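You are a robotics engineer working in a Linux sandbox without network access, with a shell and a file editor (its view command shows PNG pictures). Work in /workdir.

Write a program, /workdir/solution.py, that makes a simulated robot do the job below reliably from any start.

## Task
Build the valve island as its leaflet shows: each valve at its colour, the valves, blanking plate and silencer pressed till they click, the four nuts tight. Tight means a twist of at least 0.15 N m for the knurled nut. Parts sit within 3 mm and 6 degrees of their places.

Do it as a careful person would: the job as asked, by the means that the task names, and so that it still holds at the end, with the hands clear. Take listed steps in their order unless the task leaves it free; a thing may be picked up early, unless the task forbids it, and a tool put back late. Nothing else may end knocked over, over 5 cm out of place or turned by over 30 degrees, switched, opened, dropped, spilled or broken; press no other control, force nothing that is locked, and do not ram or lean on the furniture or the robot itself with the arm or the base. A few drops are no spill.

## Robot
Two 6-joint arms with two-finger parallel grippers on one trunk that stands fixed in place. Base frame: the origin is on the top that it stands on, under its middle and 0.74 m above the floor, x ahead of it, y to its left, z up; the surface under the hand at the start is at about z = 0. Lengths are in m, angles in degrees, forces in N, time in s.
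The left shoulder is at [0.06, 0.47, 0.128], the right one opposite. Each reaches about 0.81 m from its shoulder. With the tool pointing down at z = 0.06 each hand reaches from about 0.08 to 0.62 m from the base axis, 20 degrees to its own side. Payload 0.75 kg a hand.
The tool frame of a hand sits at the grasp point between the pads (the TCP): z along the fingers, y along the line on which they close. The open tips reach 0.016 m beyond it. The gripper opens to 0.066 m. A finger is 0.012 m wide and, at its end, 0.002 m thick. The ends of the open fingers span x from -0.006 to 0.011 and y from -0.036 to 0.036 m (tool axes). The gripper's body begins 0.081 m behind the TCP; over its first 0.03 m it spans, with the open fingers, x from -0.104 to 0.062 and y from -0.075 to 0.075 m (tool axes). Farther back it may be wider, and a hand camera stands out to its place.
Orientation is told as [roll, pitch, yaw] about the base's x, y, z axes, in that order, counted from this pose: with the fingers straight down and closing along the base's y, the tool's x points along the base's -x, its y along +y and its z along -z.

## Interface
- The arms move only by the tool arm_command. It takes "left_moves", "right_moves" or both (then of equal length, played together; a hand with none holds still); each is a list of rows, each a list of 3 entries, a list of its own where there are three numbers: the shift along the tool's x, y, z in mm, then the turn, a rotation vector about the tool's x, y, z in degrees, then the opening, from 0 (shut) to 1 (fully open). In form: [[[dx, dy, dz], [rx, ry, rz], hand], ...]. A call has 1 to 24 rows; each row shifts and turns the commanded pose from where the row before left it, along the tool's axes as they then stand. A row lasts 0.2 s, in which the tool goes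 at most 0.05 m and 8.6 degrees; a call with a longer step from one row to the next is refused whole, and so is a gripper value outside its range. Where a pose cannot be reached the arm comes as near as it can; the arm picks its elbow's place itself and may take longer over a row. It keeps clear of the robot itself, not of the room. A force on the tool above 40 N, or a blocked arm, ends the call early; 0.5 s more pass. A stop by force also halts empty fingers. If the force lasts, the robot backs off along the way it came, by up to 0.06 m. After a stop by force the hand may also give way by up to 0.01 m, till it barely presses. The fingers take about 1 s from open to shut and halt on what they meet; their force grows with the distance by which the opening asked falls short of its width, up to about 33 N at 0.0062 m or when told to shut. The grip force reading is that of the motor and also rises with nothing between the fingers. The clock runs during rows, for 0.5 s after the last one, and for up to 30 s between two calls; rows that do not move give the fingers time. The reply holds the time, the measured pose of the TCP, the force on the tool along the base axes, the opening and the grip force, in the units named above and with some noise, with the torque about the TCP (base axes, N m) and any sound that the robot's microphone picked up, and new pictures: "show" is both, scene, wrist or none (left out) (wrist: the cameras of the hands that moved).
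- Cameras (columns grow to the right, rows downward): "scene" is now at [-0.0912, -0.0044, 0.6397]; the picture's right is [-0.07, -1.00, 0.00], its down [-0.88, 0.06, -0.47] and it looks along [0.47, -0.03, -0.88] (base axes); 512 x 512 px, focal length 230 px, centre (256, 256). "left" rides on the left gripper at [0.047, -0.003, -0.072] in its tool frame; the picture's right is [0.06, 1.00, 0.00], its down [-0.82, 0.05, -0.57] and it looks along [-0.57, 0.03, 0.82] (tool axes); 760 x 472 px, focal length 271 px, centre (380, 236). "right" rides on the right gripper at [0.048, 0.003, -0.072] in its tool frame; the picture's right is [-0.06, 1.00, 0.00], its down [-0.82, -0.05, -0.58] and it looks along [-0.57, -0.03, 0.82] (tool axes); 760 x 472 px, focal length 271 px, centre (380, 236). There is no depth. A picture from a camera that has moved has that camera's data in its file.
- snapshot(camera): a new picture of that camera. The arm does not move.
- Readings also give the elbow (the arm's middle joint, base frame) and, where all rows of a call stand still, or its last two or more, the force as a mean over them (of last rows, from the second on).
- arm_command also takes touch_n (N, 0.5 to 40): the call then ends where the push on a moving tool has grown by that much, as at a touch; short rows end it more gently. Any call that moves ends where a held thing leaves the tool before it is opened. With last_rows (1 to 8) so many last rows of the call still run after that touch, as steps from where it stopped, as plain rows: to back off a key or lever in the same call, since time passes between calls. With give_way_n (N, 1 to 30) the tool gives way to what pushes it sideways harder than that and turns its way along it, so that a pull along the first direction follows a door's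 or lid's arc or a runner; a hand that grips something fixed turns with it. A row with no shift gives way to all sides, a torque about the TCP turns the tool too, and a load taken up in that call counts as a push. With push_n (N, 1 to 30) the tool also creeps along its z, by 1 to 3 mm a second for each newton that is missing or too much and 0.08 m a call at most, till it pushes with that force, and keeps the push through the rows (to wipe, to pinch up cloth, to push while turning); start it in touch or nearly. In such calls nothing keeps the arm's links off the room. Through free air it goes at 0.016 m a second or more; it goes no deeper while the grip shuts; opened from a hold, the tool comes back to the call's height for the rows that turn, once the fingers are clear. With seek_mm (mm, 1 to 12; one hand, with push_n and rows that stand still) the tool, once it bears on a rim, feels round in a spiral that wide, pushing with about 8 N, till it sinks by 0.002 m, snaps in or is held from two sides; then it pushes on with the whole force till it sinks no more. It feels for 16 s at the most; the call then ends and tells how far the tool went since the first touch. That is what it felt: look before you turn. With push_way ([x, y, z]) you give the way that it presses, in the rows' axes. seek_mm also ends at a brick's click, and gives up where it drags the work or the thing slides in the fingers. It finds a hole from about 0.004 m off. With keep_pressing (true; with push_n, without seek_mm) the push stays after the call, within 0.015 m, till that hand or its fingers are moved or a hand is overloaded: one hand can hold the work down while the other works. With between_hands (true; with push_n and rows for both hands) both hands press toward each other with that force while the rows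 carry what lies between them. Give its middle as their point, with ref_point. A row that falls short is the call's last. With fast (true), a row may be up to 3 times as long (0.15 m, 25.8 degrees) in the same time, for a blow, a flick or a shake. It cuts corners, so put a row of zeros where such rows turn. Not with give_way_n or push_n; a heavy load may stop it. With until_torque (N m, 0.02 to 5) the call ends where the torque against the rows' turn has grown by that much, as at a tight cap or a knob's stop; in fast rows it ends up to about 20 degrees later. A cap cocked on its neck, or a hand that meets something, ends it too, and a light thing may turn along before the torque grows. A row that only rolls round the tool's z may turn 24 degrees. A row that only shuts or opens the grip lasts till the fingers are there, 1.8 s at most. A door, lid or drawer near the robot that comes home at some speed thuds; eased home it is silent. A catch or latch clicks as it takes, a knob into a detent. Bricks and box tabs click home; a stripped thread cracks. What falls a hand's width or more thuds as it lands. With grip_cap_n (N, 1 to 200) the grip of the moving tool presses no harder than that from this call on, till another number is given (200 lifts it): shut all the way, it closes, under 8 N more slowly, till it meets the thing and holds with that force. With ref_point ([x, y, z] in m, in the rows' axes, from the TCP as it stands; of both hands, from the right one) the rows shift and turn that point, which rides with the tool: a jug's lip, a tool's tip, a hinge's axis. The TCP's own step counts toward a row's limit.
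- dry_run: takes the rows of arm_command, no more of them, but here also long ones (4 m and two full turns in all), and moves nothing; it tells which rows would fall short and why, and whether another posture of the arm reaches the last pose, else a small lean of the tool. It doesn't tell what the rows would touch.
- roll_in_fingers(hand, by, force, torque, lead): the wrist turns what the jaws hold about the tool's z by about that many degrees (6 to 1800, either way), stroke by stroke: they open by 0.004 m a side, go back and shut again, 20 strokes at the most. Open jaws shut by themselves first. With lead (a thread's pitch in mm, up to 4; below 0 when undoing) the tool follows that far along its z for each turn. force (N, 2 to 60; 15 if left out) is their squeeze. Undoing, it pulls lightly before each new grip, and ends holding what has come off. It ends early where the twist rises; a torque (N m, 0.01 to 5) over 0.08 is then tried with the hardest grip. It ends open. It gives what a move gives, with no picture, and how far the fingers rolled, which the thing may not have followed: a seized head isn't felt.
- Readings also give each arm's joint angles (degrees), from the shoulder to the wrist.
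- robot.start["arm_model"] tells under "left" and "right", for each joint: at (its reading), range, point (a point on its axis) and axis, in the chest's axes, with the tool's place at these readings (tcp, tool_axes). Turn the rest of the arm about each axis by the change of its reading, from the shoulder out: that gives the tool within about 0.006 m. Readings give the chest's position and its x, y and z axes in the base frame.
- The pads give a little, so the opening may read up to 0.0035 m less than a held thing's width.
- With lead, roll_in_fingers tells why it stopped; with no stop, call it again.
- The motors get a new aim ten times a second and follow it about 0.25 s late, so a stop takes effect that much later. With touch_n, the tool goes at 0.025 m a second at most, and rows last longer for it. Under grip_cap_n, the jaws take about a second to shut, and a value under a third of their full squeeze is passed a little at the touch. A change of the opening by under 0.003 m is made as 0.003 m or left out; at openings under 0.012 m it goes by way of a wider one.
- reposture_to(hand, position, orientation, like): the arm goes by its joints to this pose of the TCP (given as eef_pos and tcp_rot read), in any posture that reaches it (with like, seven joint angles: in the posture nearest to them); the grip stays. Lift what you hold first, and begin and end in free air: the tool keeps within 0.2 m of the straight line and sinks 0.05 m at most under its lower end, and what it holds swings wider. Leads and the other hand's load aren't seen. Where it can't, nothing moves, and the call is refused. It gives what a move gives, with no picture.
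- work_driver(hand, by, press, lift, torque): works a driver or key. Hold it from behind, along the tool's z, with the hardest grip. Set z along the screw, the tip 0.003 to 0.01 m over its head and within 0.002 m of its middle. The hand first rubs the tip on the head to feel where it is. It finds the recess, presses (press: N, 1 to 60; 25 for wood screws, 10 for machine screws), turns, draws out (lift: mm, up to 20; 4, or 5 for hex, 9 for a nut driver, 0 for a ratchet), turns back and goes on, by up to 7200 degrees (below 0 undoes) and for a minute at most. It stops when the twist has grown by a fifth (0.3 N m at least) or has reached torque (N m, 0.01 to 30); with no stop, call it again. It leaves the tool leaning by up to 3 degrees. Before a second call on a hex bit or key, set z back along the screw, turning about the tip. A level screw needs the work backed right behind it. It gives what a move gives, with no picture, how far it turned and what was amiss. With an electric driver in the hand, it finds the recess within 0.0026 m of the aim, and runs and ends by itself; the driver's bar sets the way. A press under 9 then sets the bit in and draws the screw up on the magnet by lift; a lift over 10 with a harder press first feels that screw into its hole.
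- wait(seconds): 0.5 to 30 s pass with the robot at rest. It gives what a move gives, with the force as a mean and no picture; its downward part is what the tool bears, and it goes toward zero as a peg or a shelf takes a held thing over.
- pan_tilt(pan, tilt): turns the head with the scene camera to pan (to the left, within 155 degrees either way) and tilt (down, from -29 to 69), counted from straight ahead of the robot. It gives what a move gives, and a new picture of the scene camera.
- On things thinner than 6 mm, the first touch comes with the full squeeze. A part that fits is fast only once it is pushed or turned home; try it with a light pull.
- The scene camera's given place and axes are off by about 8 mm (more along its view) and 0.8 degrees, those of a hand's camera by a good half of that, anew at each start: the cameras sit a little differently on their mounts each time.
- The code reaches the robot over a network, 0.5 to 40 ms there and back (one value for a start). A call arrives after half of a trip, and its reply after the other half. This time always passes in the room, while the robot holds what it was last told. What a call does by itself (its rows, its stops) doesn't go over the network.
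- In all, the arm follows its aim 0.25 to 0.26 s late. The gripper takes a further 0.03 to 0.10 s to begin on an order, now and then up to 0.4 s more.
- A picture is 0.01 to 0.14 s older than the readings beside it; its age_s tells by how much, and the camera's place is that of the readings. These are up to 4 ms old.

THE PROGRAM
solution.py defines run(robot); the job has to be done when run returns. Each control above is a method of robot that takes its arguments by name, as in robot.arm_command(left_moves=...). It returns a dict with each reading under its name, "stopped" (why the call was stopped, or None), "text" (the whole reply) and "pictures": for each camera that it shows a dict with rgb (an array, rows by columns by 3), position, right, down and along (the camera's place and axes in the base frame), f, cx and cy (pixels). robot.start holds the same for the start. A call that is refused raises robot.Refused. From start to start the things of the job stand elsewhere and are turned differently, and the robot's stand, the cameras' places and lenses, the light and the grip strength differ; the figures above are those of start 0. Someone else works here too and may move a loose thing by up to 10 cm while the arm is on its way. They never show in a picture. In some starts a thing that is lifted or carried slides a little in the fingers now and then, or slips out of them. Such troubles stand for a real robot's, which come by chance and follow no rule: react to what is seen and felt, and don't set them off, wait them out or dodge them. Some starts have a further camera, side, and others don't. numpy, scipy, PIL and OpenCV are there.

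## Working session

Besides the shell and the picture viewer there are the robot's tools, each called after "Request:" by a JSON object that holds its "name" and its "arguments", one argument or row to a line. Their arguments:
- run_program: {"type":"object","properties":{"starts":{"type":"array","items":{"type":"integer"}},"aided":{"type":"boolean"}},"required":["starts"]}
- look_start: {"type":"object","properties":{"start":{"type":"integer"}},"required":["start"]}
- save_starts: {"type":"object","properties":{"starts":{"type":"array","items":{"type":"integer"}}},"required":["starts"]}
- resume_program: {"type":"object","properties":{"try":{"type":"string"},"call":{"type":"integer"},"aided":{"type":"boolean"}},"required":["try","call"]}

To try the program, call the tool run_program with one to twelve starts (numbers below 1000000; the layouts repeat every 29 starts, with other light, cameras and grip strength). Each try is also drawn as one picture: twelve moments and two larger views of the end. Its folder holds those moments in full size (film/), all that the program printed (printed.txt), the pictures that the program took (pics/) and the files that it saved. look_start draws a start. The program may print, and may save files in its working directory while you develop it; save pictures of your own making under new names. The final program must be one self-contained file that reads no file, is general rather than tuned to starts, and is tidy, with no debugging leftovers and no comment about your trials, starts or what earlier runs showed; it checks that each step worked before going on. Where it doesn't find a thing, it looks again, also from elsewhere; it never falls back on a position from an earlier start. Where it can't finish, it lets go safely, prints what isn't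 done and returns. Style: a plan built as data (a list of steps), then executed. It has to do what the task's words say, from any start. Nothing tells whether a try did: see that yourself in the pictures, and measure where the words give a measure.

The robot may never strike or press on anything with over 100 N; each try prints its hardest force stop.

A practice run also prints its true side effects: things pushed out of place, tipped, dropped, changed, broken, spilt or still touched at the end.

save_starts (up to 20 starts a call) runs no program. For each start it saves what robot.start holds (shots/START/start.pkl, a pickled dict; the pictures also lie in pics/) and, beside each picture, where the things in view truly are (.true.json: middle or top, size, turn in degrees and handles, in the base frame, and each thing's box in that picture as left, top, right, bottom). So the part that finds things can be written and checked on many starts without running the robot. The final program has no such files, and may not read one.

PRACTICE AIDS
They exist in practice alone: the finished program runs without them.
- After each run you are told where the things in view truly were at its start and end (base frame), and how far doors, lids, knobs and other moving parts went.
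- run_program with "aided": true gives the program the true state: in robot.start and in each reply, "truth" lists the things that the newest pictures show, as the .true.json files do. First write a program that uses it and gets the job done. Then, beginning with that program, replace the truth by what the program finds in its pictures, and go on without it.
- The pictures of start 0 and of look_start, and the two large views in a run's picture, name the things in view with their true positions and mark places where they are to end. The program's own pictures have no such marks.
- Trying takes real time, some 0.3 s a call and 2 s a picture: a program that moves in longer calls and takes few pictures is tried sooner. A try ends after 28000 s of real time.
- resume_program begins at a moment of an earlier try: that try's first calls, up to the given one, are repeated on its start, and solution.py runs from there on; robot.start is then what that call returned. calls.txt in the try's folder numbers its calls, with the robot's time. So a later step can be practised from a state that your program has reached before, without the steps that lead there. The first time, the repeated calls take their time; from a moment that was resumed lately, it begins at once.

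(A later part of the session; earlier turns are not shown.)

```bash
cd /workdir && cat src/c_vision.py
```

```text
# ---------------------------------------------------------------- seeing

Body = namedtuple("Body", "shape pose")
Edges = namedtuple("Edges", "points tangents change")  # in a body's own frame
Fit = namedtuple("Fit", "pose quality count sharpness")


class View:
    """A picture with its camera's pose. The fingers, if they show, hide what lies behind them."""

    def __init__(self, picture, camera, fingers=None):
        self.rgb, self.f = picture["rgb"], picture["f"]
        self.centre = np.array([picture["cx"], picture["cy"]]) - 0.5
        self.camera, self.hiding = camera, [fingers] if fingers else []

    @property
    def eye(self):
        return self.camera[:3, 3]

    def pixels(self, points):
        local = apply(inverse(self.camera), points)
        return local[..., :2] / np.maximum(local[..., 2:], 1) * self.f + self.centre

    def rays(self, pixels):
        flat = (np.asarray(pixels, float) - self.centre) / self.f
        return np.concatenate([flat, np.ones_like(flat[..., :1])], -1) @ self.camera[:3, :3].T

    def looks_down_on(self, point):
        return angle(self.eye - point, Z) < 48

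    def shows(self, pixels, margin=2):
        return ((pixels > margin) & (pixels < np.array(self.rgb.shape[1::-1]) - 1 - margin)).all(-1)

    def cover(self, bodies, margin=0):
        """The part of the picture that the bodies take up, with a margin in pixels."""
        mask = np.zeros(self.rgb.shape[:2], np.uint8)
        for shape, where in bodies:
            for corners in apply(where, shape.hulls):
                ahead = (corners - self.eye) @ self.camera[:3, 2] > 5
                if ahead.sum() > 2:
                    outline = np.clip(self.pixels(corners[ahead]), -5000, 5000).round().astype(np.int32)
                    cv2.fillConvexPoly(mask, cv2.convexHull(outline), 1)
        return cv2.dilate(mask, np.ones((2 * margin + 1, 2 * margin + 1)))

    def covers(self, bodies, pixels, margin=0):
        return cv2.remap(self.cover(bodies, margin), pixels.astype(np.float32), None, cv2.INTER_NEAREST) > 0

    def colours(self, pixels, blur=0.0):
        image = self.rgb.astype(np.float32)
        if blur > 0.4:
            image = cv2.GaussianBlur(image, (0, 0), blur)
        return cv2.remap(image, pixels.astype(np.float32), None, cv2.INTER_CUBIC, borderMode=cv2.BORDER_REPLICATE)


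def told_camera(picture):
    axes = Rotation.from_matrix(np.array([picture["right"], picture["down"], picture["along"]]).T).as_matrix()
    return pose(np.array(picture["position"]) * 1000, axes)


def draw(bodies, eye, rays):
    """For each ray: the body that it meets first (-1 for the mat), the solid in it, and the colour there."""
    nearest = np.full(len(rays), np.inf)
    body, solid, colour = np.full(len(rays), -1), np.zeros(len(rays), int), np.tile(MAT, (len(rays), 1))
    for index, (shape, where) in enumerate(bodies):
        origin, local = apply(inverse(where), eye), rays @ where[:3, :3]
        near = np.flatnonzero(norm(np.cross(shape.middle - origin, unit(local))) < norm(shape.size) / 2)
        if len(near):
            depth, solids, normals = shape.hit(origin, local[near])
            first = depth < nearest[near]
            near, solids = near[first], solids[first]
            up = np.clip(normals[first] @ where[2, :3], 0, 1)[:, None]
            nearest[near], body[near], solid[near] = depth[first], index, solids
            colour[near] = shape.paints[solids, 0] * up + shape.paints[solids, 1] * (1 - up)
    return body, solid, colour


def contrast(rgb):
    """Brightness and two hues, each counted from the mat's."""
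    def measures(colour):
        total = colour.sum(-1) + 30
        return np.stack([np.log(total), 2.5 * (colour[..., 0] - colour[..., 1]) / total,
                         2.5 * (colour[..., 2] - colour[..., 1]) / total], -1)
    return np.clip(measures(np.maximum(rgb, 0)) - measures(MAT), -1.2, 1.2).astype(np.float32)


def mat_colour(colours):
    """The mat's colour among these: the commonest of the greenish ones."""
    share = colours[:, 1] / np.maximum(colours[:, [0, 2]].mean(1) + 5, 1)
    greenish = colours[(share > 1.08) & (share < 2.2) & (colours[:, 1] > 30)]
    return np.maximum(np.median(greenish if len(greenish) > 20 else colours, 0), 5)


def search(view, shape, poses, radius, others=(), cells=36, rim=3, weights=(1, 1, 1)):
    """Slides a drawing of the shape in each pose over the table; gives (likeness, pose), the best first."""
    middle = np.mean([apply(p, shape.middle) for p in poses], 0)
    distance = norm(middle - view.eye)
    step = max(norm(shape.size) / cells, 0.7 * distance / view.f)
    corners = np.vstack([apply(p, shape.corners) for p in poses]) - view.eye
    cast = view.eye + corners * (middle[2] - view.eye[2]) / np.minimum(corners[:, 2:], -1)
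    inner, slide = min(math.ceil(np.abs(cast - middle).max() / step) + rim, 2 * cells), math.ceil(radius / step)
    ticks = np.arange(-inner - slide, inner + slide + 1) * step
    grid = middle + ticks[None, :, None] * X + ticks[:, None, None] * Y
    pixels, rays = view.pixels(grid), grid - view.eye
    zoom = step * view.f / distance
    colours = view.colours(pixels, 0.4 * zoom)
    clear = view.shows(pixels) & ~view.covers(view.hiding, pixels, 4)
    if clear.sum() < 100:
        return [(0.0, poses[0])]
    seen = contrast(colours * MAT / mat_colour(colours[clear])) * np.float32(weights)
    clear &= ~view.covers(others, pixels, 1)
    seen *= clear[..., None]
    energy, results = (seen ** 2).sum(2), []
    patch = rays[slide:-slide, slide:-slide]
    for where in poses:
        body, _, colour = draw([Body(shape, where)], view.eye, patch.reshape(-1, 3))
        blurred = cv2.GaussianBlur(colour.reshape(patch.shape), (0, 0), max(0.6, 0.7 / zoom))
        drawn = contrast(blurred) * np.float32(weights)
        mask = cv2.dilate((body == 0).reshape(patch.shape[:2]).astype(np.float32), np.ones((2 * rim + 1,) * 2))
        own = (drawn ** 2).sum(2)
        shown = cv2.matchTemplate(clear.astype(np.float32), own, cv2.TM_CCORR)
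        around = cv2.matchTemplate(energy, mask, cv2.TM_CCORR)
        spread = np.maximum(around, 0.2 * own.sum()) * (0.7 * np.maximum(shown, 0) + 0.3 * own.sum())
        likeness = cv2.matchTemplate(seen, drawn, cv2.TM_CCORR) / np.sqrt(spread + 1e-6)
        _, best, _, (column, row) = cv2.minMaxLoc(likeness)
        results.append((best, pose([(column - slide) * step, (row - slide) * step, 0]) @ where))
    return sorted(results, key=lambda result: -result[0])


def visible_edges(view, body, others, faint=False):
    """The body's edges that show, and the change of colour across them; with the faint ones, no change is foretold."""
    shape, where = body
    eye = apply(inverse(where), view.eye)
    rows = shape.outline(eye)
    pixels = view.pixels(apply(where, rows[:, :3]))
    lengthwise = view.pixels(apply(where, rows[:, :3] + rows[:, 3:6])) - pixels
    distances = norm(rows[:, :3] - eye)
    keep = view.shows(pixels, 6) & (norm(lengthwise) > 0.3 * view.f / distances)
    if faint:
        keep &= shape.hit(eye, unit(rows[:, :3] - eye))[0] > distances - 1.5
    rows, pixels = rows[keep], pixels[keep]
    across = crosswise(view, where, Edges(rows[:, :3], rows[:, 3:6], None))
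    rays = view.rays(np.vstack([pixels + offset * across for offset in (-1.2, 1.2, -3.5, 3.5)]))
    drawing = draw([body, *others, *view.hiding], view.eye, rays)
    met, solid, colour = (a.reshape(4, len(pixels), *a.shape[1:]) for a in drawing)
    change = colour[1] - colour[0]
    keep = ((met[:2] == 0) & (solid[:2] == rows[:, 6])).any(0) & (met < 1).all(0)
    if not faint:
        keep &= norm(change) > 0.3 * ((colour[0] + colour[1]).mean(1) / 2 + 25)
        keep &= norm(colour[2] - colour[0]) + norm(colour[3] - colour[1]) < 0.8 * norm(change)
    return Edges(rows[keep, :3], rows[keep, 3:6], change[keep] * (not faint))


def trace(view, body):
    """The body's edges just where this picture shows them, so that the least slip tells in a later one."""
    edges = visible_edges(view, body, [], faint=True)
    if not len(edges.points):
        return edges
    points, across = apply(body.pose, edges.points), crosswise(view, body.pose, edges)
    pixels, depths = view.pixels(points), (points - view.eye) @ view.camera[:3, 2:3]
    offsets, strength = nearest_edges(view, pixels, across, edges.change, 2)
    points = apply(inverse(body.pose), view.eye + depths * view.rays(pixels + offsets[:, None] * across))
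    return Edges(*(column[strength > 0.2] for column in edges._replace(points=points)))


def fit(view, body, looseness, ranges, others=(), axes=np.eye(3), traced=None):
    """Moves the body till its edges, or the traced ones, lie on the picture's; ranges: how far off to look for them.

    looseness: how far it may be off along and about the axes, in mm and degrees.
    The result holds the pose, the share of edge points that were found, their number, and
    the matrix that weighs an error of that pose in its own frame.
    """
    frame = pose(apply(body.pose, body.shape.middle), axes)
    prior = np.diag(1 / np.r_[looseness[:3], np.radians(looseness[3:])] ** 2)
    six, where = np.zeros(6), body.pose
    for reach in ranges:
        edges = traced or visible_edges(view, Body(body.shape, where), others)
        if len(edges.points) < 12:
            return Fit(body.pose, 0.0, 0, np.zeros((6, 6)))
        pixels, across = view.pixels(apply(where, edges.points)), crosswise(view, where, edges)
        offsets, strength = nearest_edges(view, pixels, across, edges.change, reach)
        targets, points = pixels + offsets[:, None] * across, apply(inverse(frame) @ body.pose, edges.points)

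        def misses(values):
            return ((view.pixels(apply(frame @ as_pose(values), points)) - targets) * across).sum(1)

        for width in np.array([1.0, 0.5, 0.25, 0.2]) * reach:
            miss = misses(six)
            slopes = np.array([(misses(six + nudge) - miss) * 1e4 for nudge in np.eye(6) * 1e-4]).T
            weights = strength / (1 + (miss / width) ** 2) ** 2
            normal = slopes.T @ (slopes * weights[:, None])
            six = six - np.linalg.solve(normal + prior, slopes.T @ (weights * miss) + prior @ six)
        where = frame @ as_pose(six) @ inverse(frame) @ body.pose
    found = (np.abs(misses(six)) < 1.0) & (strength > (0.12 if traced else 0.25))
    carry = np.array([as_six(inverse(frame) @ where @ as_pose(nudge) @ inverse(where) @ frame) * 1e4
                      for nudge in np.eye(6) * 1e-4]).T
    return Fit(where, found.mean(), int(found.sum()), carry.T @ normal @ carry)


def sweep(view, where, edges, frame, shifts, axis, turns):
    """The pose, after one of these shifts and turns in the frame, at which the edges lie best on the picture's."""
    edges = Edges(*(column[::2] for column in edges))
    if len(edges.points) < 6:
        return where
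    across = 1.5 * crosswise(view, where, edges)
    turned = np.array([frame @ turn(axis, degrees) @ inverse(frame) @ where for degrees in turns])
    shifts = np.asarray(shifts) @ frame[:3, :3].T
    pixels = view.pixels(np.array([apply(each, edges.points) for each in turned])[:, None] + shifts[:, None])
    before, after = (view.colours((pixels + side * across).reshape(-1, len(across), 2), 1.2) for side in (-1, 1))
    rise = after - before
    clarity = np.minimum(norm(rise) / ((before + after).mean(2) / 2 + 25), 0.5) * agrees(rise, edges.change)
    best_turn, best_shift = divmod(clarity.sum(1).argmax(), len(shifts))
    return pose(shifts[best_shift]) @ turned[best_turn]


def agrees(rise, change):
    """Whether a step in colour is the one expected: on the whole, or else in hue, which glare and shade leave alone."""
    hue = change - change.mean(-1, keepdims=True)
    return ((rise * change).sum(-1) >= 0) | ((rise * hue).sum(-1) > 3 * norm(rise))


def crosswise(view, where, edges):
    """The directions in the picture that cross the edges of a body in that pose."""
    here, ahead = (view.pixels(apply(where, edges.points + share * edges.tangents)) for share in (0, 0.1))
    return unit(ahead - here) @ np.array([[0, 1], [-1, 0]])


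def nearest_edges(view, pixels, across, change, reach):
    """How far across from each pixel the picture changes colour in the way expected, and how clearly."""
    steps = np.arange(-reach - 1.5, reach + 1.6, 0.5)
    colours = view.colours(pixels[:, None] + steps[None, :, None] * across[:, None], 0.7 if reach < 6 else 1.0)
    rise = colours[:, 4:] - colours[:, :-4]
    level = (colours[:, 4:] + colours[:, :-4]).mean(2) / 2 + 25
    size = norm(rise) * agrees(rise, change[:, None])
    offsets = steps[3:-3]
    peak = (size[:, 1:-1] >= size[:, :-2]) & (size[:, 1:-1] > size[:, 2:])
    clarity = np.minimum(size / level, 0.5)[:, 1:-1] * 2 * peak
    best = (clarity * np.exp(-0.5 * (offsets / (0.7 * reach)) ** 2)).argmax(1)
    every = np.arange(len(pixels))
    before, top, after = size[every, best], size[every, best + 1], size[every, best + 2]
    fine = np.clip(0.25 * (after - before) / np.maximum(2 * top - before - after, 1e-3), -0.25, 0.25)
    return offsets[best] + fine, clarity[every, best]


def patches(view, known, reach):
    """Places on the mat, within reach of the camera, where it shows something other than the known bodies."""
    grid = np.stack([*np.meshgrid(np.arange(-40, 640, 2.0), np.arange(-660, 660, 2.0)), np.full((660, 340), 10.0)], -1)
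    pixels = view.pixels(grid)
    usable = (view.shows(pixels) & (norm(grid - view.eye) < reach) & ((grid - view.eye) @ view.camera[:3, 2] > 10)
              & ~view.covers(list(known) + view.hiding, pixels, round(8 * view.f / view.eye[2])))
    for foot, radius in FEET:
        usable &= norm(grid[..., :2] - foot) > radius
    if usable.sum() < 500:
        return []
    colours = np.clip(view.colours(pixels, 0.7), 0, 255)
    mat = mat_colour(colours[usable])
    green = opened(usable & (norm(contrast(colours * MAT / mat) * [0.25, 1, 1]) < 0.18), 9)
    if not green.any():
        return []
    usable &= cv2.fillConvexPoly(np.zeros_like(green), cv2.convexHull(cv2.findNonZero(green)), 1) > 0
    filled = np.where(usable[..., None], colours, mat)
    around = cv2.medianBlur(filled.astype(np.uint8), 75) + np.float32(1)
    odd = usable & (norm(contrast(filled * MAT / around) * [0.45, 1, 1]) > 0.24)
    odd = opened(cv2.morphologyEx(odd.astype(np.uint8), cv2.MORPH_CLOSE, np.ones((5, 5))), 5)
    count, labels, stats, _ = cv2.connectedComponentsWithStats(odd)
    depth = cv2.distanceTransform(odd, cv2.DIST_L2, 3)
    return [grid.reshape(-1, 3)[(depth * (labels == label)).argmax()] * [1, 1, 0]
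            for label in sorted(range(1, count), key=lambda label: -stats[label, 4]) if stats[label, 4] > 50]


def opened(mask, width):
    """The mask without what is narrower than that."""
    return cv2.morphologyEx(mask.astype(np.uint8), cv2.MORPH_OPEN, np.ones((width, width)))


def visibility(view, body, others):
    """The share of the body that the picture shows."""
    corners = body.shape.corners
    points = apply(body.pose, corners + 0.1 * (np.repeat(body.shape.hulls.mean(1), 16, 0) - corners))
    first = draw([body, *others, *view.hiding], view.eye, points - view.eye)[0]
    return np.mean(view.shows(view.pixels(points)) & ((points - view.eye) @ view.camera[:3, 2] > 10) & (first == 0))


def pixels_round(view, body):
    """A grid of pixels, a millimetre apart at the body, that covers it and a rim round it."""
    pixels = np.clip(view.pixels(apply(body.pose, body.shape.corners)), 0, view.rgb.shape[1::-1])
    step = view.f / norm(apply(body.pose, body.shape.middle) - view.eye)
    ticks = [np.arange(low - 12 * step, high + 12 * step, step) for low, high in zip(pixels.min(0), pixels.max(0))]
    return np.stack(np.meshgrid(*ticks), -1)


def presence(view, body, others):
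    """The share of the body's place that looks more like the body than like a gap."""
    grid = pixels_round(view, body)
    rays = view.rays(grid).reshape(-1, 3)
    met, _, there = draw([body, *others, *view.hiding], view.eye, rays)
    there, gone = contrast(there), contrast(draw([*others, *view.hiding], view.eye, rays)[2])
    seen = contrast(view.colours(grid, 0.7).reshape(-1, 3) * MAT / mat_colour(view.rgb[::8, ::8].reshape(-1, 3) + 0.0))
    telling = view.shows(grid).ravel() & (met == 0) & (norm(there - gone) > 0.6)
    return (norm(seen - there) < norm(seen - gone))[telling].sum() / max(telling.sum(), 1)


def fit_on_seat(view, body, others, play):
    """Fits a body that sits on its seat, where it may be turned by so many degrees."""
    edges = visible_edges(view, body, others, faint=True)
    rough = sweep(view, body.pose, edges, body.pose, lattice(0.5, 0.5, X, Y), Z, np.arange(-play, play + 1, 1.5))
    return fit(view, Body(body.shape, rough), [0.5, 0.5, 0.3, 0.2, 0.2, 3], (3, 2), others, traced=edges)


def evidence(view, body, others):
    """For each square millimetre of the body that shows: how much more like its paint it is than like the mat."""
    grid = pixels_round(view, body)
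    met, _, paints = draw([body, *others, *view.hiding], view.eye, view.rays(grid).reshape(-1, 3))
    shown, colours = view.shows(grid).ravel(), view.colours(grid, 0.7).reshape(-1, 3)
    own, bare = shown & (met == 0), shown & (met < 0)
    if not own.any() or not bare.any():
        return np.zeros(1)
    seen, drawn = contrast(colours[own] * MAT / mat_colour(colours[bare])), contrast(paints[own])
    light, hue, paint_hue = seen[:, 0], seen[:, 1:], 0.75 * drawn[:, 1:]
    shadow_hue = np.clip(hue, 0.25 * np.minimum(light, 0)[:, None], 0)
    from_mat = (norm(hue - shadow_hue) / 0.07) ** 2 + (light / np.where(light > 0, 0.35, 0.7)) ** 2
    from_paint = (norm(hue - paint_hue) / (0.12 + 0.3 * norm(paint_hue))) ** 2 + ((light - drawn[:, 0]) / 0.6) ** 2
    return np.exp(-from_paint / 2) - np.exp(-from_mat / 2)


def shows_collar(view, nut):
    """Whether the face of a nut that looks toward the camera has the step of its collar, rather than being flat."""
    face = nut @ pose(Z * SHAPES["nut"].size[2] * ((view.eye - nut[:3, 3]) @ nut[:3, 2] > 0))
    radii = np.arange(5.7, 9.5, 0.4)
    spokes = [[(r * math.cos(a), r * math.sin(a), 0) for r in radii] for a in np.radians(range(0, 360, 15))]
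    light = np.log(np.maximum(view.colours(view.pixels(apply(face, spokes)), 0.5).sum(2), 0) + 30).T
    slope, base = np.polyfit(radii, light, 1)
    return np.percentile((light - base - slope * radii[:, None]).std(0), 60) > 0.035


Match = namedtuple("Match", "likeness kind pose")


def recognise(view, place, others, upset):
    """The kinds and resting poses that are most like what the picture shows near the place, the best first."""
    rough, weights = [], (0.4 if view.hiding else 1, 1, 1)
    for kind in UPS:
        for up in UPS[kind][0] + UPS[kind][1] * (kind in upset):
            yaws = [0] if kind in ROUND and abs(up[2]) == 1 else range(0, 360, 30)
            poses = [pose(place) @ turn(Z, yaw) @ resting(kind, up) for yaw in yaws]
            rough += [Match(likeness, kind, where)
                      for likeness, where in search(view, SHAPES[kind], poses, 32, others, 22, 3, weights)[:2]]
    fine = []
    for _, kind, where in sorted(rough, key=lambda match: -match.likeness)[:5]:
        about = pose(apply(where, SHAPES[kind].middle))
        poses = [about @ turn(Z, yaw) @ inverse(about) @ where for yaw in range(-15, 16, 5)]
        likeness, where = search(view, SHAPES[kind], poses, 8, others, 44, 5, weights)[0]
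        fine.append(Match(likeness, kind, where))
    return sorted(fine, key=lambda match: -match.likeness)
```

```bash
cd /workdir && cat src/b_shapes.py src/e_room.py
```

```text
# ---------------------------------------------------------------- the shapes of the things

# A paint is the colour of a face that looks up and that of an upright one, which mirrors the mat.
MAT = np.array([70, 112, 90], np.float32)
PAINT = {
    "black": ((42, 40, 42), (20, 27, 24)), "hole": ((10, 12, 10), (10, 12, 10)),
    "silver": ((165, 165, 165), (70, 88, 78)), "steel": ((175, 175, 172), (140, 145, 140)),
    "grey": ((130, 130, 132), (85, 95, 90)), "collar": ((85, 85, 87), (55, 62, 58)),
    "white": ((215, 212, 200), (150, 160, 145)), "brass": ((200, 155, 55), (100, 90, 25)),
    "orange": ((235, 110, 55), (170, 85, 40)), "red": ((210, 45, 38), (135, 35, 28)),
    "green": ((45, 150, 62), (22, 100, 35)), "yellow": ((235, 180, 45), (160, 130, 25)),
    "blue": ((35, 105, 210), (18, 72, 135)),
}
# Eight corners, the four lower ones first; a radius makes it an upright rod; exact: its edges are fitted.
Solid = namedtuple("Solid", "corners radius paint exact")
FACES = np.array([(0, 1, 2, 3), (4, 5, 6, 7), (0, 1, 5, 4), (1, 2, 6, 5), (2, 3, 7, 6), (3, 0, 4, 7)])
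EDGES = [(4, 5), (5, 6), (6, 7), (7, 4), (0, 1), (1, 2), (2, 3), (3, 0), (0, 4), (1, 5), (2, 6), (3, 7)]


def prism(outline, z, paint, exact=True, radius=0):
    return Solid(np.array([(x, y, level) for level in z for x, y in outline], float), radius, paint, exact)


def box(x, y, z, paint, exact=True, radius=0):
    return prism([(x[0], y[0]), (x[1], y[0]), (x[1], y[1]), (x[0], y[1])], z, paint, exact, radius)


def rod(x, y, radius, z, paint, exact=True):
    return box((x - radius, x + radius), (y - radius, y + radius), z, paint, exact, radius)


def decal(level):
    """The heights of a print on a face."""
    return level, level + 0.05


def hull(solid):
    """Sixteen points that span the solid."""
    if not solid.radius:
        return np.vstack([solid.corners] * 2)
    x, y, _ = solid.corners.mean(0)
    return np.array([(x + solid.radius * math.cos(a), y + solid.radius * math.sin(a), z)
                     for z in solid.corners[[0, 4], 2] for a in np.arange(8) * math.pi / 4])


class Shape:
    """Convex solids in a thing's own frame: they can be drawn, and give points along their edges."""

    def __init__(self, solids, spacing=2.0):
        self.solids, self.spacing = solids, spacing
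        corners = np.array([s.corners for s in solids])
        self.low, self.high = corners.min(1), corners.max(1)
        self.centres = corners.mean(1)
        self.middle = (self.low.min(0) + self.high.max(0)) / 2
        self.size = self.high.max(0) - self.low.min(0)
        faces = corners[:, FACES]
        normals = unit(np.cross(faces[:, :, 2] - faces[:, :, 0], faces[:, :, 3] - faces[:, :, 1]))
        self.normals = normals * np.sign((normals * (faces.mean(2) - self.centres[:, None])).sum(2))[..., None]
        self.levels = (self.normals * faces.mean(2)).sum(2)
        self.radii = np.array([s.radius for s in solids], float)
        self.paints = np.array([PAINT[s.paint] for s in solids], np.float32)
        self.bulky = self.high[:, 2] - self.low[:, 2] > 0.5
        self.hulls = np.array([hull(s) for s, bulky in zip(solids, self.bulky) if bulky])
        self.corners = self.hulls.reshape(-1, 3)
        rows = [row for index, s in enumerate(solids) if s.exact for row in self._edges_of(index, s)]
        self.edges = np.array(rows).reshape(-1, 7)

    def _edges_of(self, index, solid):
        if solid.radius:
            count = max(8, round(2 * math.pi * solid.radius / self.spacing))
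            for z in (self.high[index, 2], self.low[index, 2])[:1 + int(self.bulky[index])]:
                for a in np.arange(count) * 2 * math.pi / count:
                    out = np.array([math.cos(a), math.sin(a), 0])
                    yield (*(np.r_[self.centres[index, :2], z] + solid.radius * out), -out[1], out[0], 0, index)
            return
        for i, j in EDGES[:12 if self.bulky[index] else 4]:
            a, b = solid.corners[[i, j]]
            count = int(norm(b - a) / self.spacing)
            for share in np.linspace(0, 1, count + 1)[1:-1]:
                yield (*(a + (b - a) * share), *unit(b - a), index)

    def outline(self, eye):
        """Rows of point, tangent and solid along all edges, with the rods' outlines as seen from the eye."""
        rows = [self.edges]
        for index in np.flatnonzero((self.radii > 0) & self.bulky):
            toward, radius = (eye - self.centres[index])[:2], self.radii[index]
            if self.solids[index].exact and norm(toward) > 1.5 * radius:
                for sign in (-1, 1):
                    a = math.atan2(toward[1], toward[0]) + sign * math.acos(radius / norm(toward))
                    x, y = self.centres[index, :2] + radius * np.array([math.cos(a), math.sin(a)])
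                    heights = np.arange(self.low[index, 2] + 1, self.high[index, 2] - 0.9, self.spacing)
                    rows += [[(x, y, z, 0, 0, 1, index)] for z in heights]
        return np.vstack(rows)

    def hit(self, eye, rays):
        """For each ray: how far along it the shape begins (inf if nowhere), the solid there and its normal."""
        toward = (rays @ self.normals.reshape(-1, 3).T).reshape(len(rays), -1, 6).astype(np.float32)
        toward[np.abs(toward) < 1e-9] = 1e-9
        reach = (self.levels - self.normals @ eye).astype(np.float32) / toward
        entries = np.where(toward < 0, reach, -np.inf)
        face = entries.argmax(2)
        enter, leave = entries.max(2), np.where(toward > 0, reach, np.inf).min(2)
        round_ = np.flatnonzero(self.radii)
        if len(round_):
            offset = eye[:2] - self.centres[round_, :2]
            a, b = (rays[:, :2] ** 2).sum(1)[:, None] + 1e-12, rays[:, :2] @ offset.T
            root = b * b - a * ((offset ** 2).sum(1) - self.radii[round_] ** 2)
            half = np.sqrt(np.maximum(root, 0))
            near = np.where(root > 0, (-b - half) / a, np.inf)
            face[:, round_] = np.where(near > enter[:, round_], 6, face[:, round_])
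            enter[:, round_] = np.maximum(enter[:, round_], near)
            leave[:, round_] = np.minimum(leave[:, round_], (-b + half) / a)
        enter[(enter >= leave) | (enter <= 0)] = np.inf
        solid = enter.argmin(1)
        every = np.arange(len(rays))
        depth, face = enter[every, solid], face[every, solid]
        normal = self.normals[solid, face % 6]
        wall = (face == 6) & np.isfinite(depth)
        normal[wall] = unit((eye + rays[wall] * depth[wall, None] - self.centres[solid[wall]]) * [1, 1, 0])
        return depth, solid, normal

    def clearance(self, points):
        """How far each point is from the rods, and from the boxes round the other solids."""
        gaps = np.maximum(self.low[self.bulky] - points[:, None], points[:, None] - self.high[self.bulky])
        rods = self.bulky & (self.radii > 0)
        gaps[:, rods[self.bulky], 0] = norm(points[:, None, :2] - self.centres[rods, :2]) - self.radii[rods]
        gaps[:, rods[self.bulky], 1] = -1e3
        return (norm(np.maximum(gaps, 0)) + np.minimum(gaps.max(2), 0)).min(1)


TOP = 34.0  # the manifold's top above the table
STATIONS = {"red": -110, "green": -62, "yellow": -14, "blue": 34, "black": 82}
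PORT = np.array([132, 8, 49.5])
PIN_HEIGHT, STEM_Y, BODY_TOP, STEM_TOP, COIL_HEIGHT = 10.0, 14.0, 32.0, 72.0, 28.0
PINS = [(0, -20), (7, 20)]  # from the middle of a station
ARROW = [(-8.3, -11.8), (8.3, -11.8), (0.05, -25.3), (-0.05, -25.3)]  # printed on the blanking plate
VALVES = [f"{paint} valve" for paint in ("red", "green", "yellow", "blue")]


def manifold_shape():
    solids = [box((-154.2, 154.2), (-41.5, 41.5), (0, TOP), "silver"),
              box((-165, -154), (-8, 8), (9, 25), "brass", False),
              rod(*PORT[:2], 9.4, (TOP, PORT[2]), "brass"), rod(*PORT[:2], 4.5, decal(PORT[2]), "hole", False)]
    for paint, x in STATIONS.items():
        solids += [box((x - 14, x + 14), (-41.5, -32.8), decal(TOP), paint),
                   box((x - 16, x + 16), (-49, -41.5), (11, 23), "collar", False)]
        solids += [rod(x - 4, y, 3, decal(TOP), "hole") for y in (-9, 0, 9)]
        solids += [rod(x + dx, y, 3, (TOP, TOP + PIN_HEIGHT), "steel", False) for dx, y in PINS]
    return Shape(solids, 4.0)


def valve_shape(paint):
    return Shape([box((-14.9, 14.9), (-30, 30), (0, 11.5), "black"),
                  box((-14.9, 14.9), (-30, 30), (11.5, 31.5), "silver"),
                  box((-15.1, 15.1), (-30.1, -19.5), (13, 30.5), paint, False),
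                  box((-14, 14), (-29.7, -2.6), (31.5, 41), paint), rod(0, -16.1, 3.9, decal(41.8), "brass"),
                  rod(0, STEM_Y, 4.35, (31.5, 60), "steel"), rod(0, STEM_Y, 3.9, (60, STEM_TOP), "steel")], 1.5)


def leaflet_shape(length):
    """The leaning sheet, as strips so that the boxes round them follow it, and its stand."""
    strips = [box((-210, 210), (0, 2), (low, min(low + 35, length)), "white") for low in range(0, length, 35)]
    strips = [strip._replace(corners=apply(turn(X, -27), strip.corners)) for strip in strips]
    return Shape(strips + [box((-210, 210), (9, 0.64 * length), (0, 15), "white", False)], 8.0)


SHAPES = {
    "manifold": manifold_shape(),
    **{kind: valve_shape(kind.split()[0]) for kind in VALVES},
    "blanking plate": Shape([box((-14.8, 14.8), (-29.9, 29.9), (0, 19.3), "black"),
                             *(rod(x, y, 3.2, decal(-0.05), "hole") for x, y in PINS),
                             prism(ARROW, decal(20.6), "white")], 1.5),
    "silencer": Shape([rod(0, 0, 3.7, (0.5, 14.5), "collar"), rod(0, 0, 8.8, (14.5, 21.8), "collar"),
                       rod(0, 0, 8.6, (21.8, 53.3), "white")], 1.5),
    "coil": Shape([box((-13.9, 13.9), (-13.9, 13.9), (0, COIL_HEIGHT), "black"),
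                   rod(0, 0, 5.05, decal(COIL_HEIGHT), "hole"), rod(0, 0, 5.05, decal(-0.05), "hole"),
                   box((-8.3, 8.3), (13.9, 25.7), (5, 24.5), "grey"), rod(0, 19.9, 2.8, decal(25.5), "orange")], 1.5),
    "nut": Shape([rod(0, 0, 11.25, (3.5, 13.9), "brass"), rod(0, 0, 8, (0, 3.5), "brass", False),
                  rod(0, 0, 4.1, decal(14), "hole"), rod(0, 0, 4.1, decal(-0.05), "hole")], 1.0),
    "holder": Shape([box((-25, 25), (-22.4, 22.4), (0, 18), "black"), rod(0, 0, 4.6, decal(18), "hole")]),
    "leaflet": leaflet_shape(297), "leaflet's foot": leaflet_shape(70),
}
FEET = [((-15, 0), 55), ((60, 470), 108), ((60, -470), 108)]  # where the robot stands on the mat
ROUND = ("nut", "silencer")
# For each kind of loose thing, the directions in its own frame that may point up: the usual ones, the others.
UPS = {
    **{kind: ([Z, X, -X], [Y, -Y, np.array([0, 35, -40])]) for kind in VALVES},
    "blanking plate": ([Z], [-Z, X, -X, Y, -Y]), "coil": ([Z], [-Z, X, -X, Y]),
    "silencer": ([Y], [-Z]), "nut": ([Z], [-Z, Y]), "holder": ([Z], []),
}


def resting(kind, up):
    """The pose in which the thing lies on the table with that side up and its middle over the origin."""
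    shape, axis = SHAPES[kind], np.cross(up, Z)
    turned = turn(unit(axis) if norm(axis) > 1e-6 else X, angle(up, Z))
    middle = apply(turned, shape.middle)
    return pose([-middle[0], -middle[1], -apply(turned, shape.corners)[:, 2].min()]) @ turned


@functools.cache
def island_shape(mounted):
    """The manifold with the parts of these steps on it."""
    parts = [solid._replace(corners=solid.corners + step.seat)
             for step in mounted for solid in SHAPES[step.kind].solids]
    return Shape(SHAPES["manifold"].solids + parts, 4.0)


def fingers_shape(gap):
    """The two fingers in the tool's frame: a wedge each, and its bulky root."""
    solids = []
    for s in (-1, 1):
        y = s * gap / 2
        wedge = [(18.8, y + s * 3.8, -39.4), (-20.5, y + s * 3.5, -39.4), (-20.5, y + s * 20.5, -39.4),
                 (18.8, y + s * 20.8, -39.4), (7.3, y - s * 0.6, 15.5), (-2.8, y - s * 0.6, 15.9),
                 (-2.8, y + s * 0.4, 15.9), (7.3, y + s * 0.4, 15.5)]
        solids += [Solid(np.array(wedge), 0, "black", True),
                   box((-30, 29), sorted((y + s * 2.5, y + s * 25)), (-70, -38), "black", False)]
    return Shape(solids, 1.5)


# ---------------------------------------------------------------- keeping clear of things

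FIXTURES = Shape([box((-125, 10), (-28, 28), (0, 1500), "black"), rod(-20, 0, 50, (0, 25), "grey"),
                  *(box((-150, 0), (y - 65, y + 65), (0, 80), "black") for y in (-470, 470)),
                  *(rod(60, y, radius, (0, z), "black") for y in (-470, 470) for radius, z in ((106, 25), (80, 170))),
                  box((630, 800), (-800, 800), (0, 90), "grey"), box((730, 800), (-800, 800), (0, 800), "white")])
CRUISE = 90  # longer moves keep above this height, which no loose thing reaches


@functools.cache
def hand_balls(gap):
    """Rows of x, y, z and radius in the tool's frame that cover the hand."""
    rows = [(x, y, -100, 22) for x in (-15, 15) for y in (-56, -28, 0, 28, 56)]
    rows += [(x, y, -83, 12) for x in (-24, 0, 24) for y in range(-64, 65, 16) if abs(x) + abs(y) > 40]
    rows += [(47, 0, -80, 18), (-80, 0, -108, 30), (-50, 0, -110, 20)]
    rows += [(0, 0, z, 48) for z in (-145, -180, -215)]
    for s in (-1, 1):
        rows += [(x, s * (gap / 2 + 14), z, 16) for x in (-15, 15) for z in (-50, -70)]
        for z in (15.5, 9, 1, -8, -18, -28, -38):
            up = (15.7 - z) / 55
            rows += [(x, s * (gap / 2 + y), z, 0) for x in np.linspace(-3 - 17.5 * up, 7.5 + 11.5 * up, 3)
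                     for y in (4 * up, 2 + 19 * up)]
    return np.array(rows)


def arm_balls(arm, joints, gap, held=None):
    """The same in the base frame, with the forearm and with a body that rides in the tool's frame."""
    tool, elbow, wrist = chain(arm.shoulder, joints)
    own = hand_balls(round(gap))
    if held:
        own = np.vstack([own, np.c_[apply(held.pose, held.shape.corners), np.zeros(len(held.shape.corners))]])
    forearm = np.c_[np.linspace(elbow, wrist, 6), np.full(6, 42)]
    return np.vstack([np.c_[apply(tool, own[:, :3]), own[:, 3]], forearm])


def clearance(balls, bodies, table=0.0):
    """The least distance from the balls to the bodies and to the table, which counts as that much lower."""
    centres, radii = balls[:, :3], balls[:, 3]
    least = (centres[:, 2] - radii).min() + table
    for shape, where in bodies:
        local = (centres - where[:3, 3]) @ where[:3, :3]
        near = norm(np.maximum(np.abs(local - shape.middle) - shape.size / 2, 0)) - radii < least
        if near.any():
            least = min(least, (shape.clearance(local[near]) - radii[near]).min())
    return least


def route(arm, goal, bodies, held=None, margin=20.0):
    """Joint angles to pass through on the way to the goal, the way as low and short as is clear; else None."""
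    def room(path):
        return clearance(np.vstack([arm_balls(arm, joints, arm.opening, held) for joints in path]), bodies)

    def leg_is_clear(a, b, needed):
        ends = min(room([a]), room([b]))
        return room(steps(a, b, 12.0)) >= min(needed, 0.8 * ends, ends - 1)

    def drawn_in(joints, height):
        out = rotation(Z * joints[0])
        inner = backward(arm.shoulder, arm.shoulder @ pose(out @ [280, 0, height - 128], out @ FINGERS_DOWN))
        return np.r_[inner[:5], joints[5]]

    def ways_between(start, end):
        far = norm((forward(arm.shoulder, start) - forward(arm.shoulder, end))[:2, 3]) > 70
        lifts = [max(far * CRUISE - clearance(arm_balls(arm, each, arm.opening, held), []), 0) for each in (start, end)]
        for more in (0, 40, 80, 130):
            yield [arm.raised(each, lift + more) for each, lift in zip((start, end), lifts) if lift + more]
        for level, height in itertools.product((200, 290), (50, 0, 110)):
            yield [arm.raised(start, height), drawn_in(start, level), drawn_in(end, level), arm.raised(end, height)]

    def roomier(joints, needed):
        """Joint angles near these at which the hand has more room."""
        tool = forward(arm.shoulder, joints)
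        options = [arm.reach(pose(shift + Z * rise) @ tool) for shift in lattice(25, 25, X, Y) for rise in (10, 35)]
        options = [each for each in options if each is not None and leg_is_clear(joints, each, needed)]
        return max([joints, *options], key=lambda each: room([each]))

    out, back = [arm.joints], [goal]
    for needed in np.array([1, 0.8, 0.6]) * margin:
        for way in ways_between(out[-1], back[0]):
            path = [out[-1], *way, back[0]]
            if (all(room([joints]) >= min(needed, room(path[:1]), room(path[-1:])) for joints in way)
                    and all(leg_is_clear(a, b, needed) for a, b in zip(path, path[1:]))):
                return out[1:] + way + back
        out, back = out + [roomier(out[-1], needed)], [roomier(back[0], needed)] + back
    return None


def tool_axes(yaw, lean=0.0, toward=0.0):
    """Fingers down and turned by yaw, then leant so that they point toward that heading."""
    return (turn(Z, toward) @ turn(Y, -lean) @ turn(Z, yaw - toward))[:3, :3] @ FINGERS_DOWN


def viewing(point, axes, distance):
    """The pose of the tool whose camera sees the point from that far, ahead of the fingers."""
    return pose(point - axes @ (np.array([47, 0, -72]) + distance * unit(np.array([-0.2, 0, 1]))), axes)
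```

```bash
cd /workdir && for s in 117 118 122; do echo == $s; cat runs/063_start$s/printed.txt; ls runs/063_start$s | head -20; ls runs/063_start$s/pics | wc -l; wc -l runs/063_start$s/calls.txt; done; cat dev.py; cat last.py; cat from.sh full.sh; cat src/z_log.py
```

```text
== 117
blue nut: the left arm was stopped in row 5 (left hand): the held thing left the tool; the commanded pose is now the measured one
blue nut: no nut is to be found
blue nut: no nut is to be found
blue nut: no nut is to be found
blue nut: no nut is to be found
blue nut: no nut is to be found
blue nut: no nut is to be found
blue nut: no nut is to be found
Not done: blue nut
calls.txt
film
film.png
pics
printed.txt
solution.py
762
1513 runs/063_start117/calls.txt
== 118
silencer: the silencer goes down too far
silencer: no silencer is to be found
silencer: no silencer is to be found
silencer: no silencer is to be found
silencer: no silencer is to be found
silencer: no silencer is to be found
silencer: no silencer is to be found
silencer: no silencer is to be found
Not done: silencer
calls.txt
film
film.png
pics
printed.txt
solution.py
778
1565 runs/063_start118/calls.txt
== 122
red coil: the left arm was stopped in row 6 (left hand): the held thing left the tool; the commanded pose is now the measured one
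blue coil: the fingers don't hold the coil as they should
red nut: the fingers don't hold the nut as they should
calls.txt
film
film.png
pics
printed.txt
solution.py
412
1223 runs/063_start122/calls.txt
import os; os.environ['OMP_NUM_THREADS']='1'; os.environ['OPENBLAS_NUM_THREADS']='1'
import pickle,json,glob,sys,time
import island as I
from island import *
from mont import mont
np.set_printoptions(linewidth=200,suppress=True,precision=2)
def overlay(view,bodies,others=(),scale=3,pad=25,gamma=0.75,size=None,text=None,traced=None):
    pts=np.vstack([apply(b.pose,(traced or visible_edges(view,b,[o for o in list(bodies)+list(others) if o is not b])).points) for b in bodies])
    px=view.pixels(pts); H,W=view.rgb.shape[:2]
    allp=px if len(px) else view.pixels(apply(bodies[0].pose,bodies[0].shape.middle))[None]
    lo=np.clip(allp.min(0)-pad,0,[W-20,H-20]).astype(int); hi=np.clip(allp.max(0)+pad,lo+20,[W,H]).astype(int)
    im=(255*(view.rgb[lo[1]:hi[1],lo[0]:hi[0],::-1]/255.)**gamma).astype(np.uint8)
    if size: scale=min(size[0]/im.shape[1],size[1]/im.shape[0])
    im=cv2.resize(im,None,fx=scale,fy=scale,interpolation=cv2.INTER_CUBIC)
    for p in px: cv2.circle(im,tuple(np.round(((p-lo+0.5)*scale-0.5)*4).astype(int)),5,(255,0,255),-1,cv2.LINE_AA,2)
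    if text: cv2.putText(im,text,(2,12),0,0.45,(0,255,255),1)
    return im
def read_tool(o,h): return pose(np.array(o[h+'_eef_pos'])*1000,Rotation.from_euler('xyz',o[h+'_tcp_rot'],degrees=True).as_matrix()@FINGERS_DOWN)
def read_q(o,h): return np.radians(np.delete(o[h+'_joint angles'],2))*JOINT_SIGNS[h]
def truth_of(o): return o.get('truth') or []
class _Any(tuple):
    def __new__(cls,*a): return tuple.__new__(cls,a)
    name=property(lambda s:s[0] if isinstance(s[0],str) else s[1])
class _U(pickle.Unpickler):
    def find_class(self,m,n):
        if n in('Grip','Step'): return _Any
        if n.startswith('Builder.'): return None
        return super().find_class(m,n)
def uload(f): return _U(open(f,'rb') if isinstance(f,str) else f).load()
def dump(cell,name='state.pkl'):
    r=cell.robot; cell.robot=None
    for a in cell.arms: a.robot=None
    pickle.dump(cell,open(name,'wb')); cell.robot=r
    for a in cell.arms: a.robot=r
def load(robot,name):
    cell=pickle.load(open(name,'rb')); cell.robot=robot
    for a in cell.arms:
        if a.shoulder.ndim==1: a.shoulder=pose(a.shoulder)
        a.robot=robot; a.note(robot.start)
    return cell
def load_pic(path):
    j=json.load(open(path[:-4]+'.json')); j['rgb']=cv2.imread(path)[...,::-1].copy(); return j
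def offline(state):
    c=uload(state); c.mounted=[STEP[s.name] for s in c.mounted]
    for a in c.arms:
        if a.shoulder.ndim==1: a.shoulder=pose(a.shoulder)
    return c
def view_of(c,path,gap=66):
    p=load_pic(path); side=path[:-4].split('_')[-1]
    if side=='scene': return View(p,c.head_error@told_camera(p))
    arm=[a for a in c.arms if a.side==side][0]
    read=backward(SHOULDER[side],told_camera(p)@inverse(arm.told_mount))
    tool=forward(arm.shoulder,read+arm.offsets)
    return View(p,tool@arm.mount,Body(fingers_shape(gap),tool))
def render(view,bodies,step=2):
    H,W=view.rgb.shape[:2]; px=np.stack(np.meshgrid(np.arange(0,W,step),np.arange(0,H,step)),-1).astype(float)
    return draw(bodies,view.eye,view.rays(px.reshape(-1,2)))[2].reshape(px.shape[0],px.shape[1],3)[...,::-1].astype(np.uint8)
def tile(ims,cols=3,size=(400,400)):
    out=[]
    for im in ims:
        s=min(size[0]/im.shape[1],size[1]/im.shape[0]); im=cv2.resize(im,None,fx=s,fy=s,interpolation=cv2.INTER_AREA if s<1 else cv2.INTER_CUBIC)[:size[1],:size[0]]
        out.append(cv2.copyMakeBorder(im,0,size[1]-im.shape[0],0,size[0]-im.shape[1],0))
    while len(out)%cols: out.append(np.zeros_like(out[0]))
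    return np.vstack([np.hstack(out[i:i+cols]) for i in range(0,len(out),cols)])
def tru(r,c,name,high=False):
    for t in truth_of(r):
        if name in t['name'] and (not high or t['centre'][2]>.04): log('   truth',t['name'],{k:v for k,v in t.items() if k in('centre','yaw','tilt','foot_top_z')})
def jac(arm,q=None):
    tool,pts,ax=chain(arm.shoulder,arm.joints if q is None else q)
    return np.vstack([np.cross(ax,tool[:3,3]-pts).T/1000,ax.T])
def torque(arm,r):
    return jac(arm).T@np.r_[r[arm.side+'_ft_force'],r[arm.side+'_moment']]

VIEWS=[]
def record(c):
    import copy
    old=Arm.view; ov=Cell.overview
    def state(): return dict(manifold=c.manifold,leaflet=c.leaflet,mounted=list(c.mounted),loose=[copy.copy(t) for t in c.loose],held=copy.copy(c.held),traced=getattr(c,'traced',None))
    def keep(v,side,gap):
        arm=[a for a in c.arms if a.side==side]
        with open('views.pkl','ab') as f: pickle.dump(dict(read=arm and arm[0].read,side=side,camera=v.camera,f=v.f,gap=gap,tool=v.hiding[0].pose if v.hiding else None,sum=int(v.rgb.sum()),**state()),f)
        VIEWS.append(1); log('#view',len(VIEWS)-1,side); return v
    Arm.view=lambda self: keep(old(self),self.side,self.gap)
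    Cell.overview=lambda self: keep(ov(self),'scene',0)
def recorded(run):
    rows=[]
    with open(run+'/views.pkl','rb') as f:
        while True:
            try: rows.append(uload(f)); rows[-1]['mounted']=[STEP[s.name] for s in rows[-1]['mounted']]
            except EOFError: break
    files=sorted(glob.glob(run+'/pics/*.png'),key=lambda p:int(os.path.basename(p).split('_')[0]))[-len(rows):]
    for r,p in zip(rows,files): r['path']=p
    return rows
def replay(row):
    p=load_pic(row['path']); assert int(p['rgb'].sum())==row['sum'],row['path']
    v=View(p,row['camera'],None if row['tool'] is None else Body(fingers_shape(row['gap']),row['tool']))
    c=Builder.__new__(Builder); c.upset=set()
    import copy,types
    for k in ('manifold','leaflet','mounted','loose','held'): setattr(c,k,copy.deepcopy(row[k]))
    c.holder=types.SimpleNamespace(tool=row['tool']); c.traced=row.get('traced')
    return c,v
STEP={s.name:s for s in PLAN}
def fitter(robot,path):
    c=uload(path); c.__class__=Builder; c.upset=getattr(c,'upset',set()); c.troubles=0; c.turns={STEP[k.name]:v for k,v in getattr(c,'turns',{}).items()}; c.done=[STEP[s.name] for s in getattr(c,'done',c.mounted)]; c.looks=getattr(c,'looks',[]); c.last_place=getattr(c,'last_place',c.manifold[:3,3]); c.mounted=[STEP[s.name] for s in c.mounted]; c.robot=robot
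    for a in c.arms:
        if a.shoulder.ndim==1: a.shoulder=pose(a.shoulder)
        a.clicks=0; a.trim=np.zeros(6); a.failures=getattr(a,'failures',[]); a.robot=robot; a.note(robot.start)
    record(c); return c
def mark(c,name):
    dump(c,name+'.pkl'); log('MARK',name,c.robot.wait(seconds=.5)['time_s'])

def work(c):
    work_through(c,I.PLAN); attempt(c,'clearing the hands',c.overview,c.free_hands); print('left:',[s.name for s in I.PLAN if s not in c.done])
LIMIT=[14]
def hook(c,name):
    if name=='begin': record(c)
    elif name=='trouble':
        c.troubles=getattr(c,'troubles',0)+1
        if c.troubles>=LIMIT[0]: raise SystemExit('too many troubles')
    else: mark(c,name.replace(' ','_'))
I.hook=hook
from dev import *
run=sys.argv[1]; rows=recorded('runs/'+run); idx=[int(a) for a in sys.argv[2:]]; ims=[]
for i in idx:
    c,v=replay(rows[i]); bodies=[t.body for t in c.loose]+[c.island]
    if c.held: bodies.append(Body(c.held.body.shape,rows[i]['tool']@c.held.pose))
    im=np.ascontiguousarray((255*(v.rgb[...,::-1]/255.)**.75).astype(np.uint8)); im=cv2.resize(im,None,fx=2,fy=2,interpolation=cv2.INTER_CUBIC)
    for b in bodies:
        e=visible_edges(v,b,[o for o in bodies if o is not b])
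        for p in v.pixels(apply(b.pose,e.points)): cv2.circle(im,tuple(np.round(p*2+.5).astype(int)),1,(255,0,255),-1)
    if rows[i]['side']!='scene': im=im[:900,260:1260]
    cv2.putText(im,str(i%len(rows)),(5,30),0,1,(0,255,255),2); ims.append(im)
n=len(ims); cv2.imwrite('v/a.png',tile(ims,min(n,3),(660,600) if n>2 else (800,720)))
# usage: from.sh RUN MARK [last step]  -> writes solution.py that goes on after that mark
R=/workdir/runs/$1; T=$(grep "MARK $2 " $R/out.txt | awk '{print $3}'); grep " $T s wait" $R/calls.txt
cat > /workdir/solution.py <<EE
import sys; sys.path.insert(0,'/workdir')
from dev import *
def run(robot):
    c=fitter(robot,'$R/$2.pkl')
    if '$3': del I.PLAN[[s.name for s in PLAN].index('$3')+1:]
    work(c)
EE
cd /workdir; sh build.sh; printf "import sys; sys.path.insert(0,'/workdir')\nfrom dev import *\n" > solution.py


def log(*values):
    with open("out.txt", "a") as file:
        print(*values, file=file)


def six(a, b):
    s = as_six(inverse(a) @ b)
    return np.r_[s[:3], np.degrees(s[3:])].round(2)


def say(tag, r, arm=None):
    skip = ('left_', 'right_', 'chest', 'head', 'truth', 'pictures', 'left joints allow', 'right joints allow', 'stops so far')
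    keep = [l for l in r['text'].split('\n') if l.strip() and not l.startswith(skip)]
    log(tag, ' | '.join(keep)[:600], '' if arm is None else (arm.tool[:3, 3].round(1).tolist(), r[arm.side + '_ft_force'], round(arm.gap, 1)))


def hear(r, arm):
    if 'heard' in r['text'] or r.get('stopped'):
        say('   !', r, arm)


def hook(builder, name):
    pass
```

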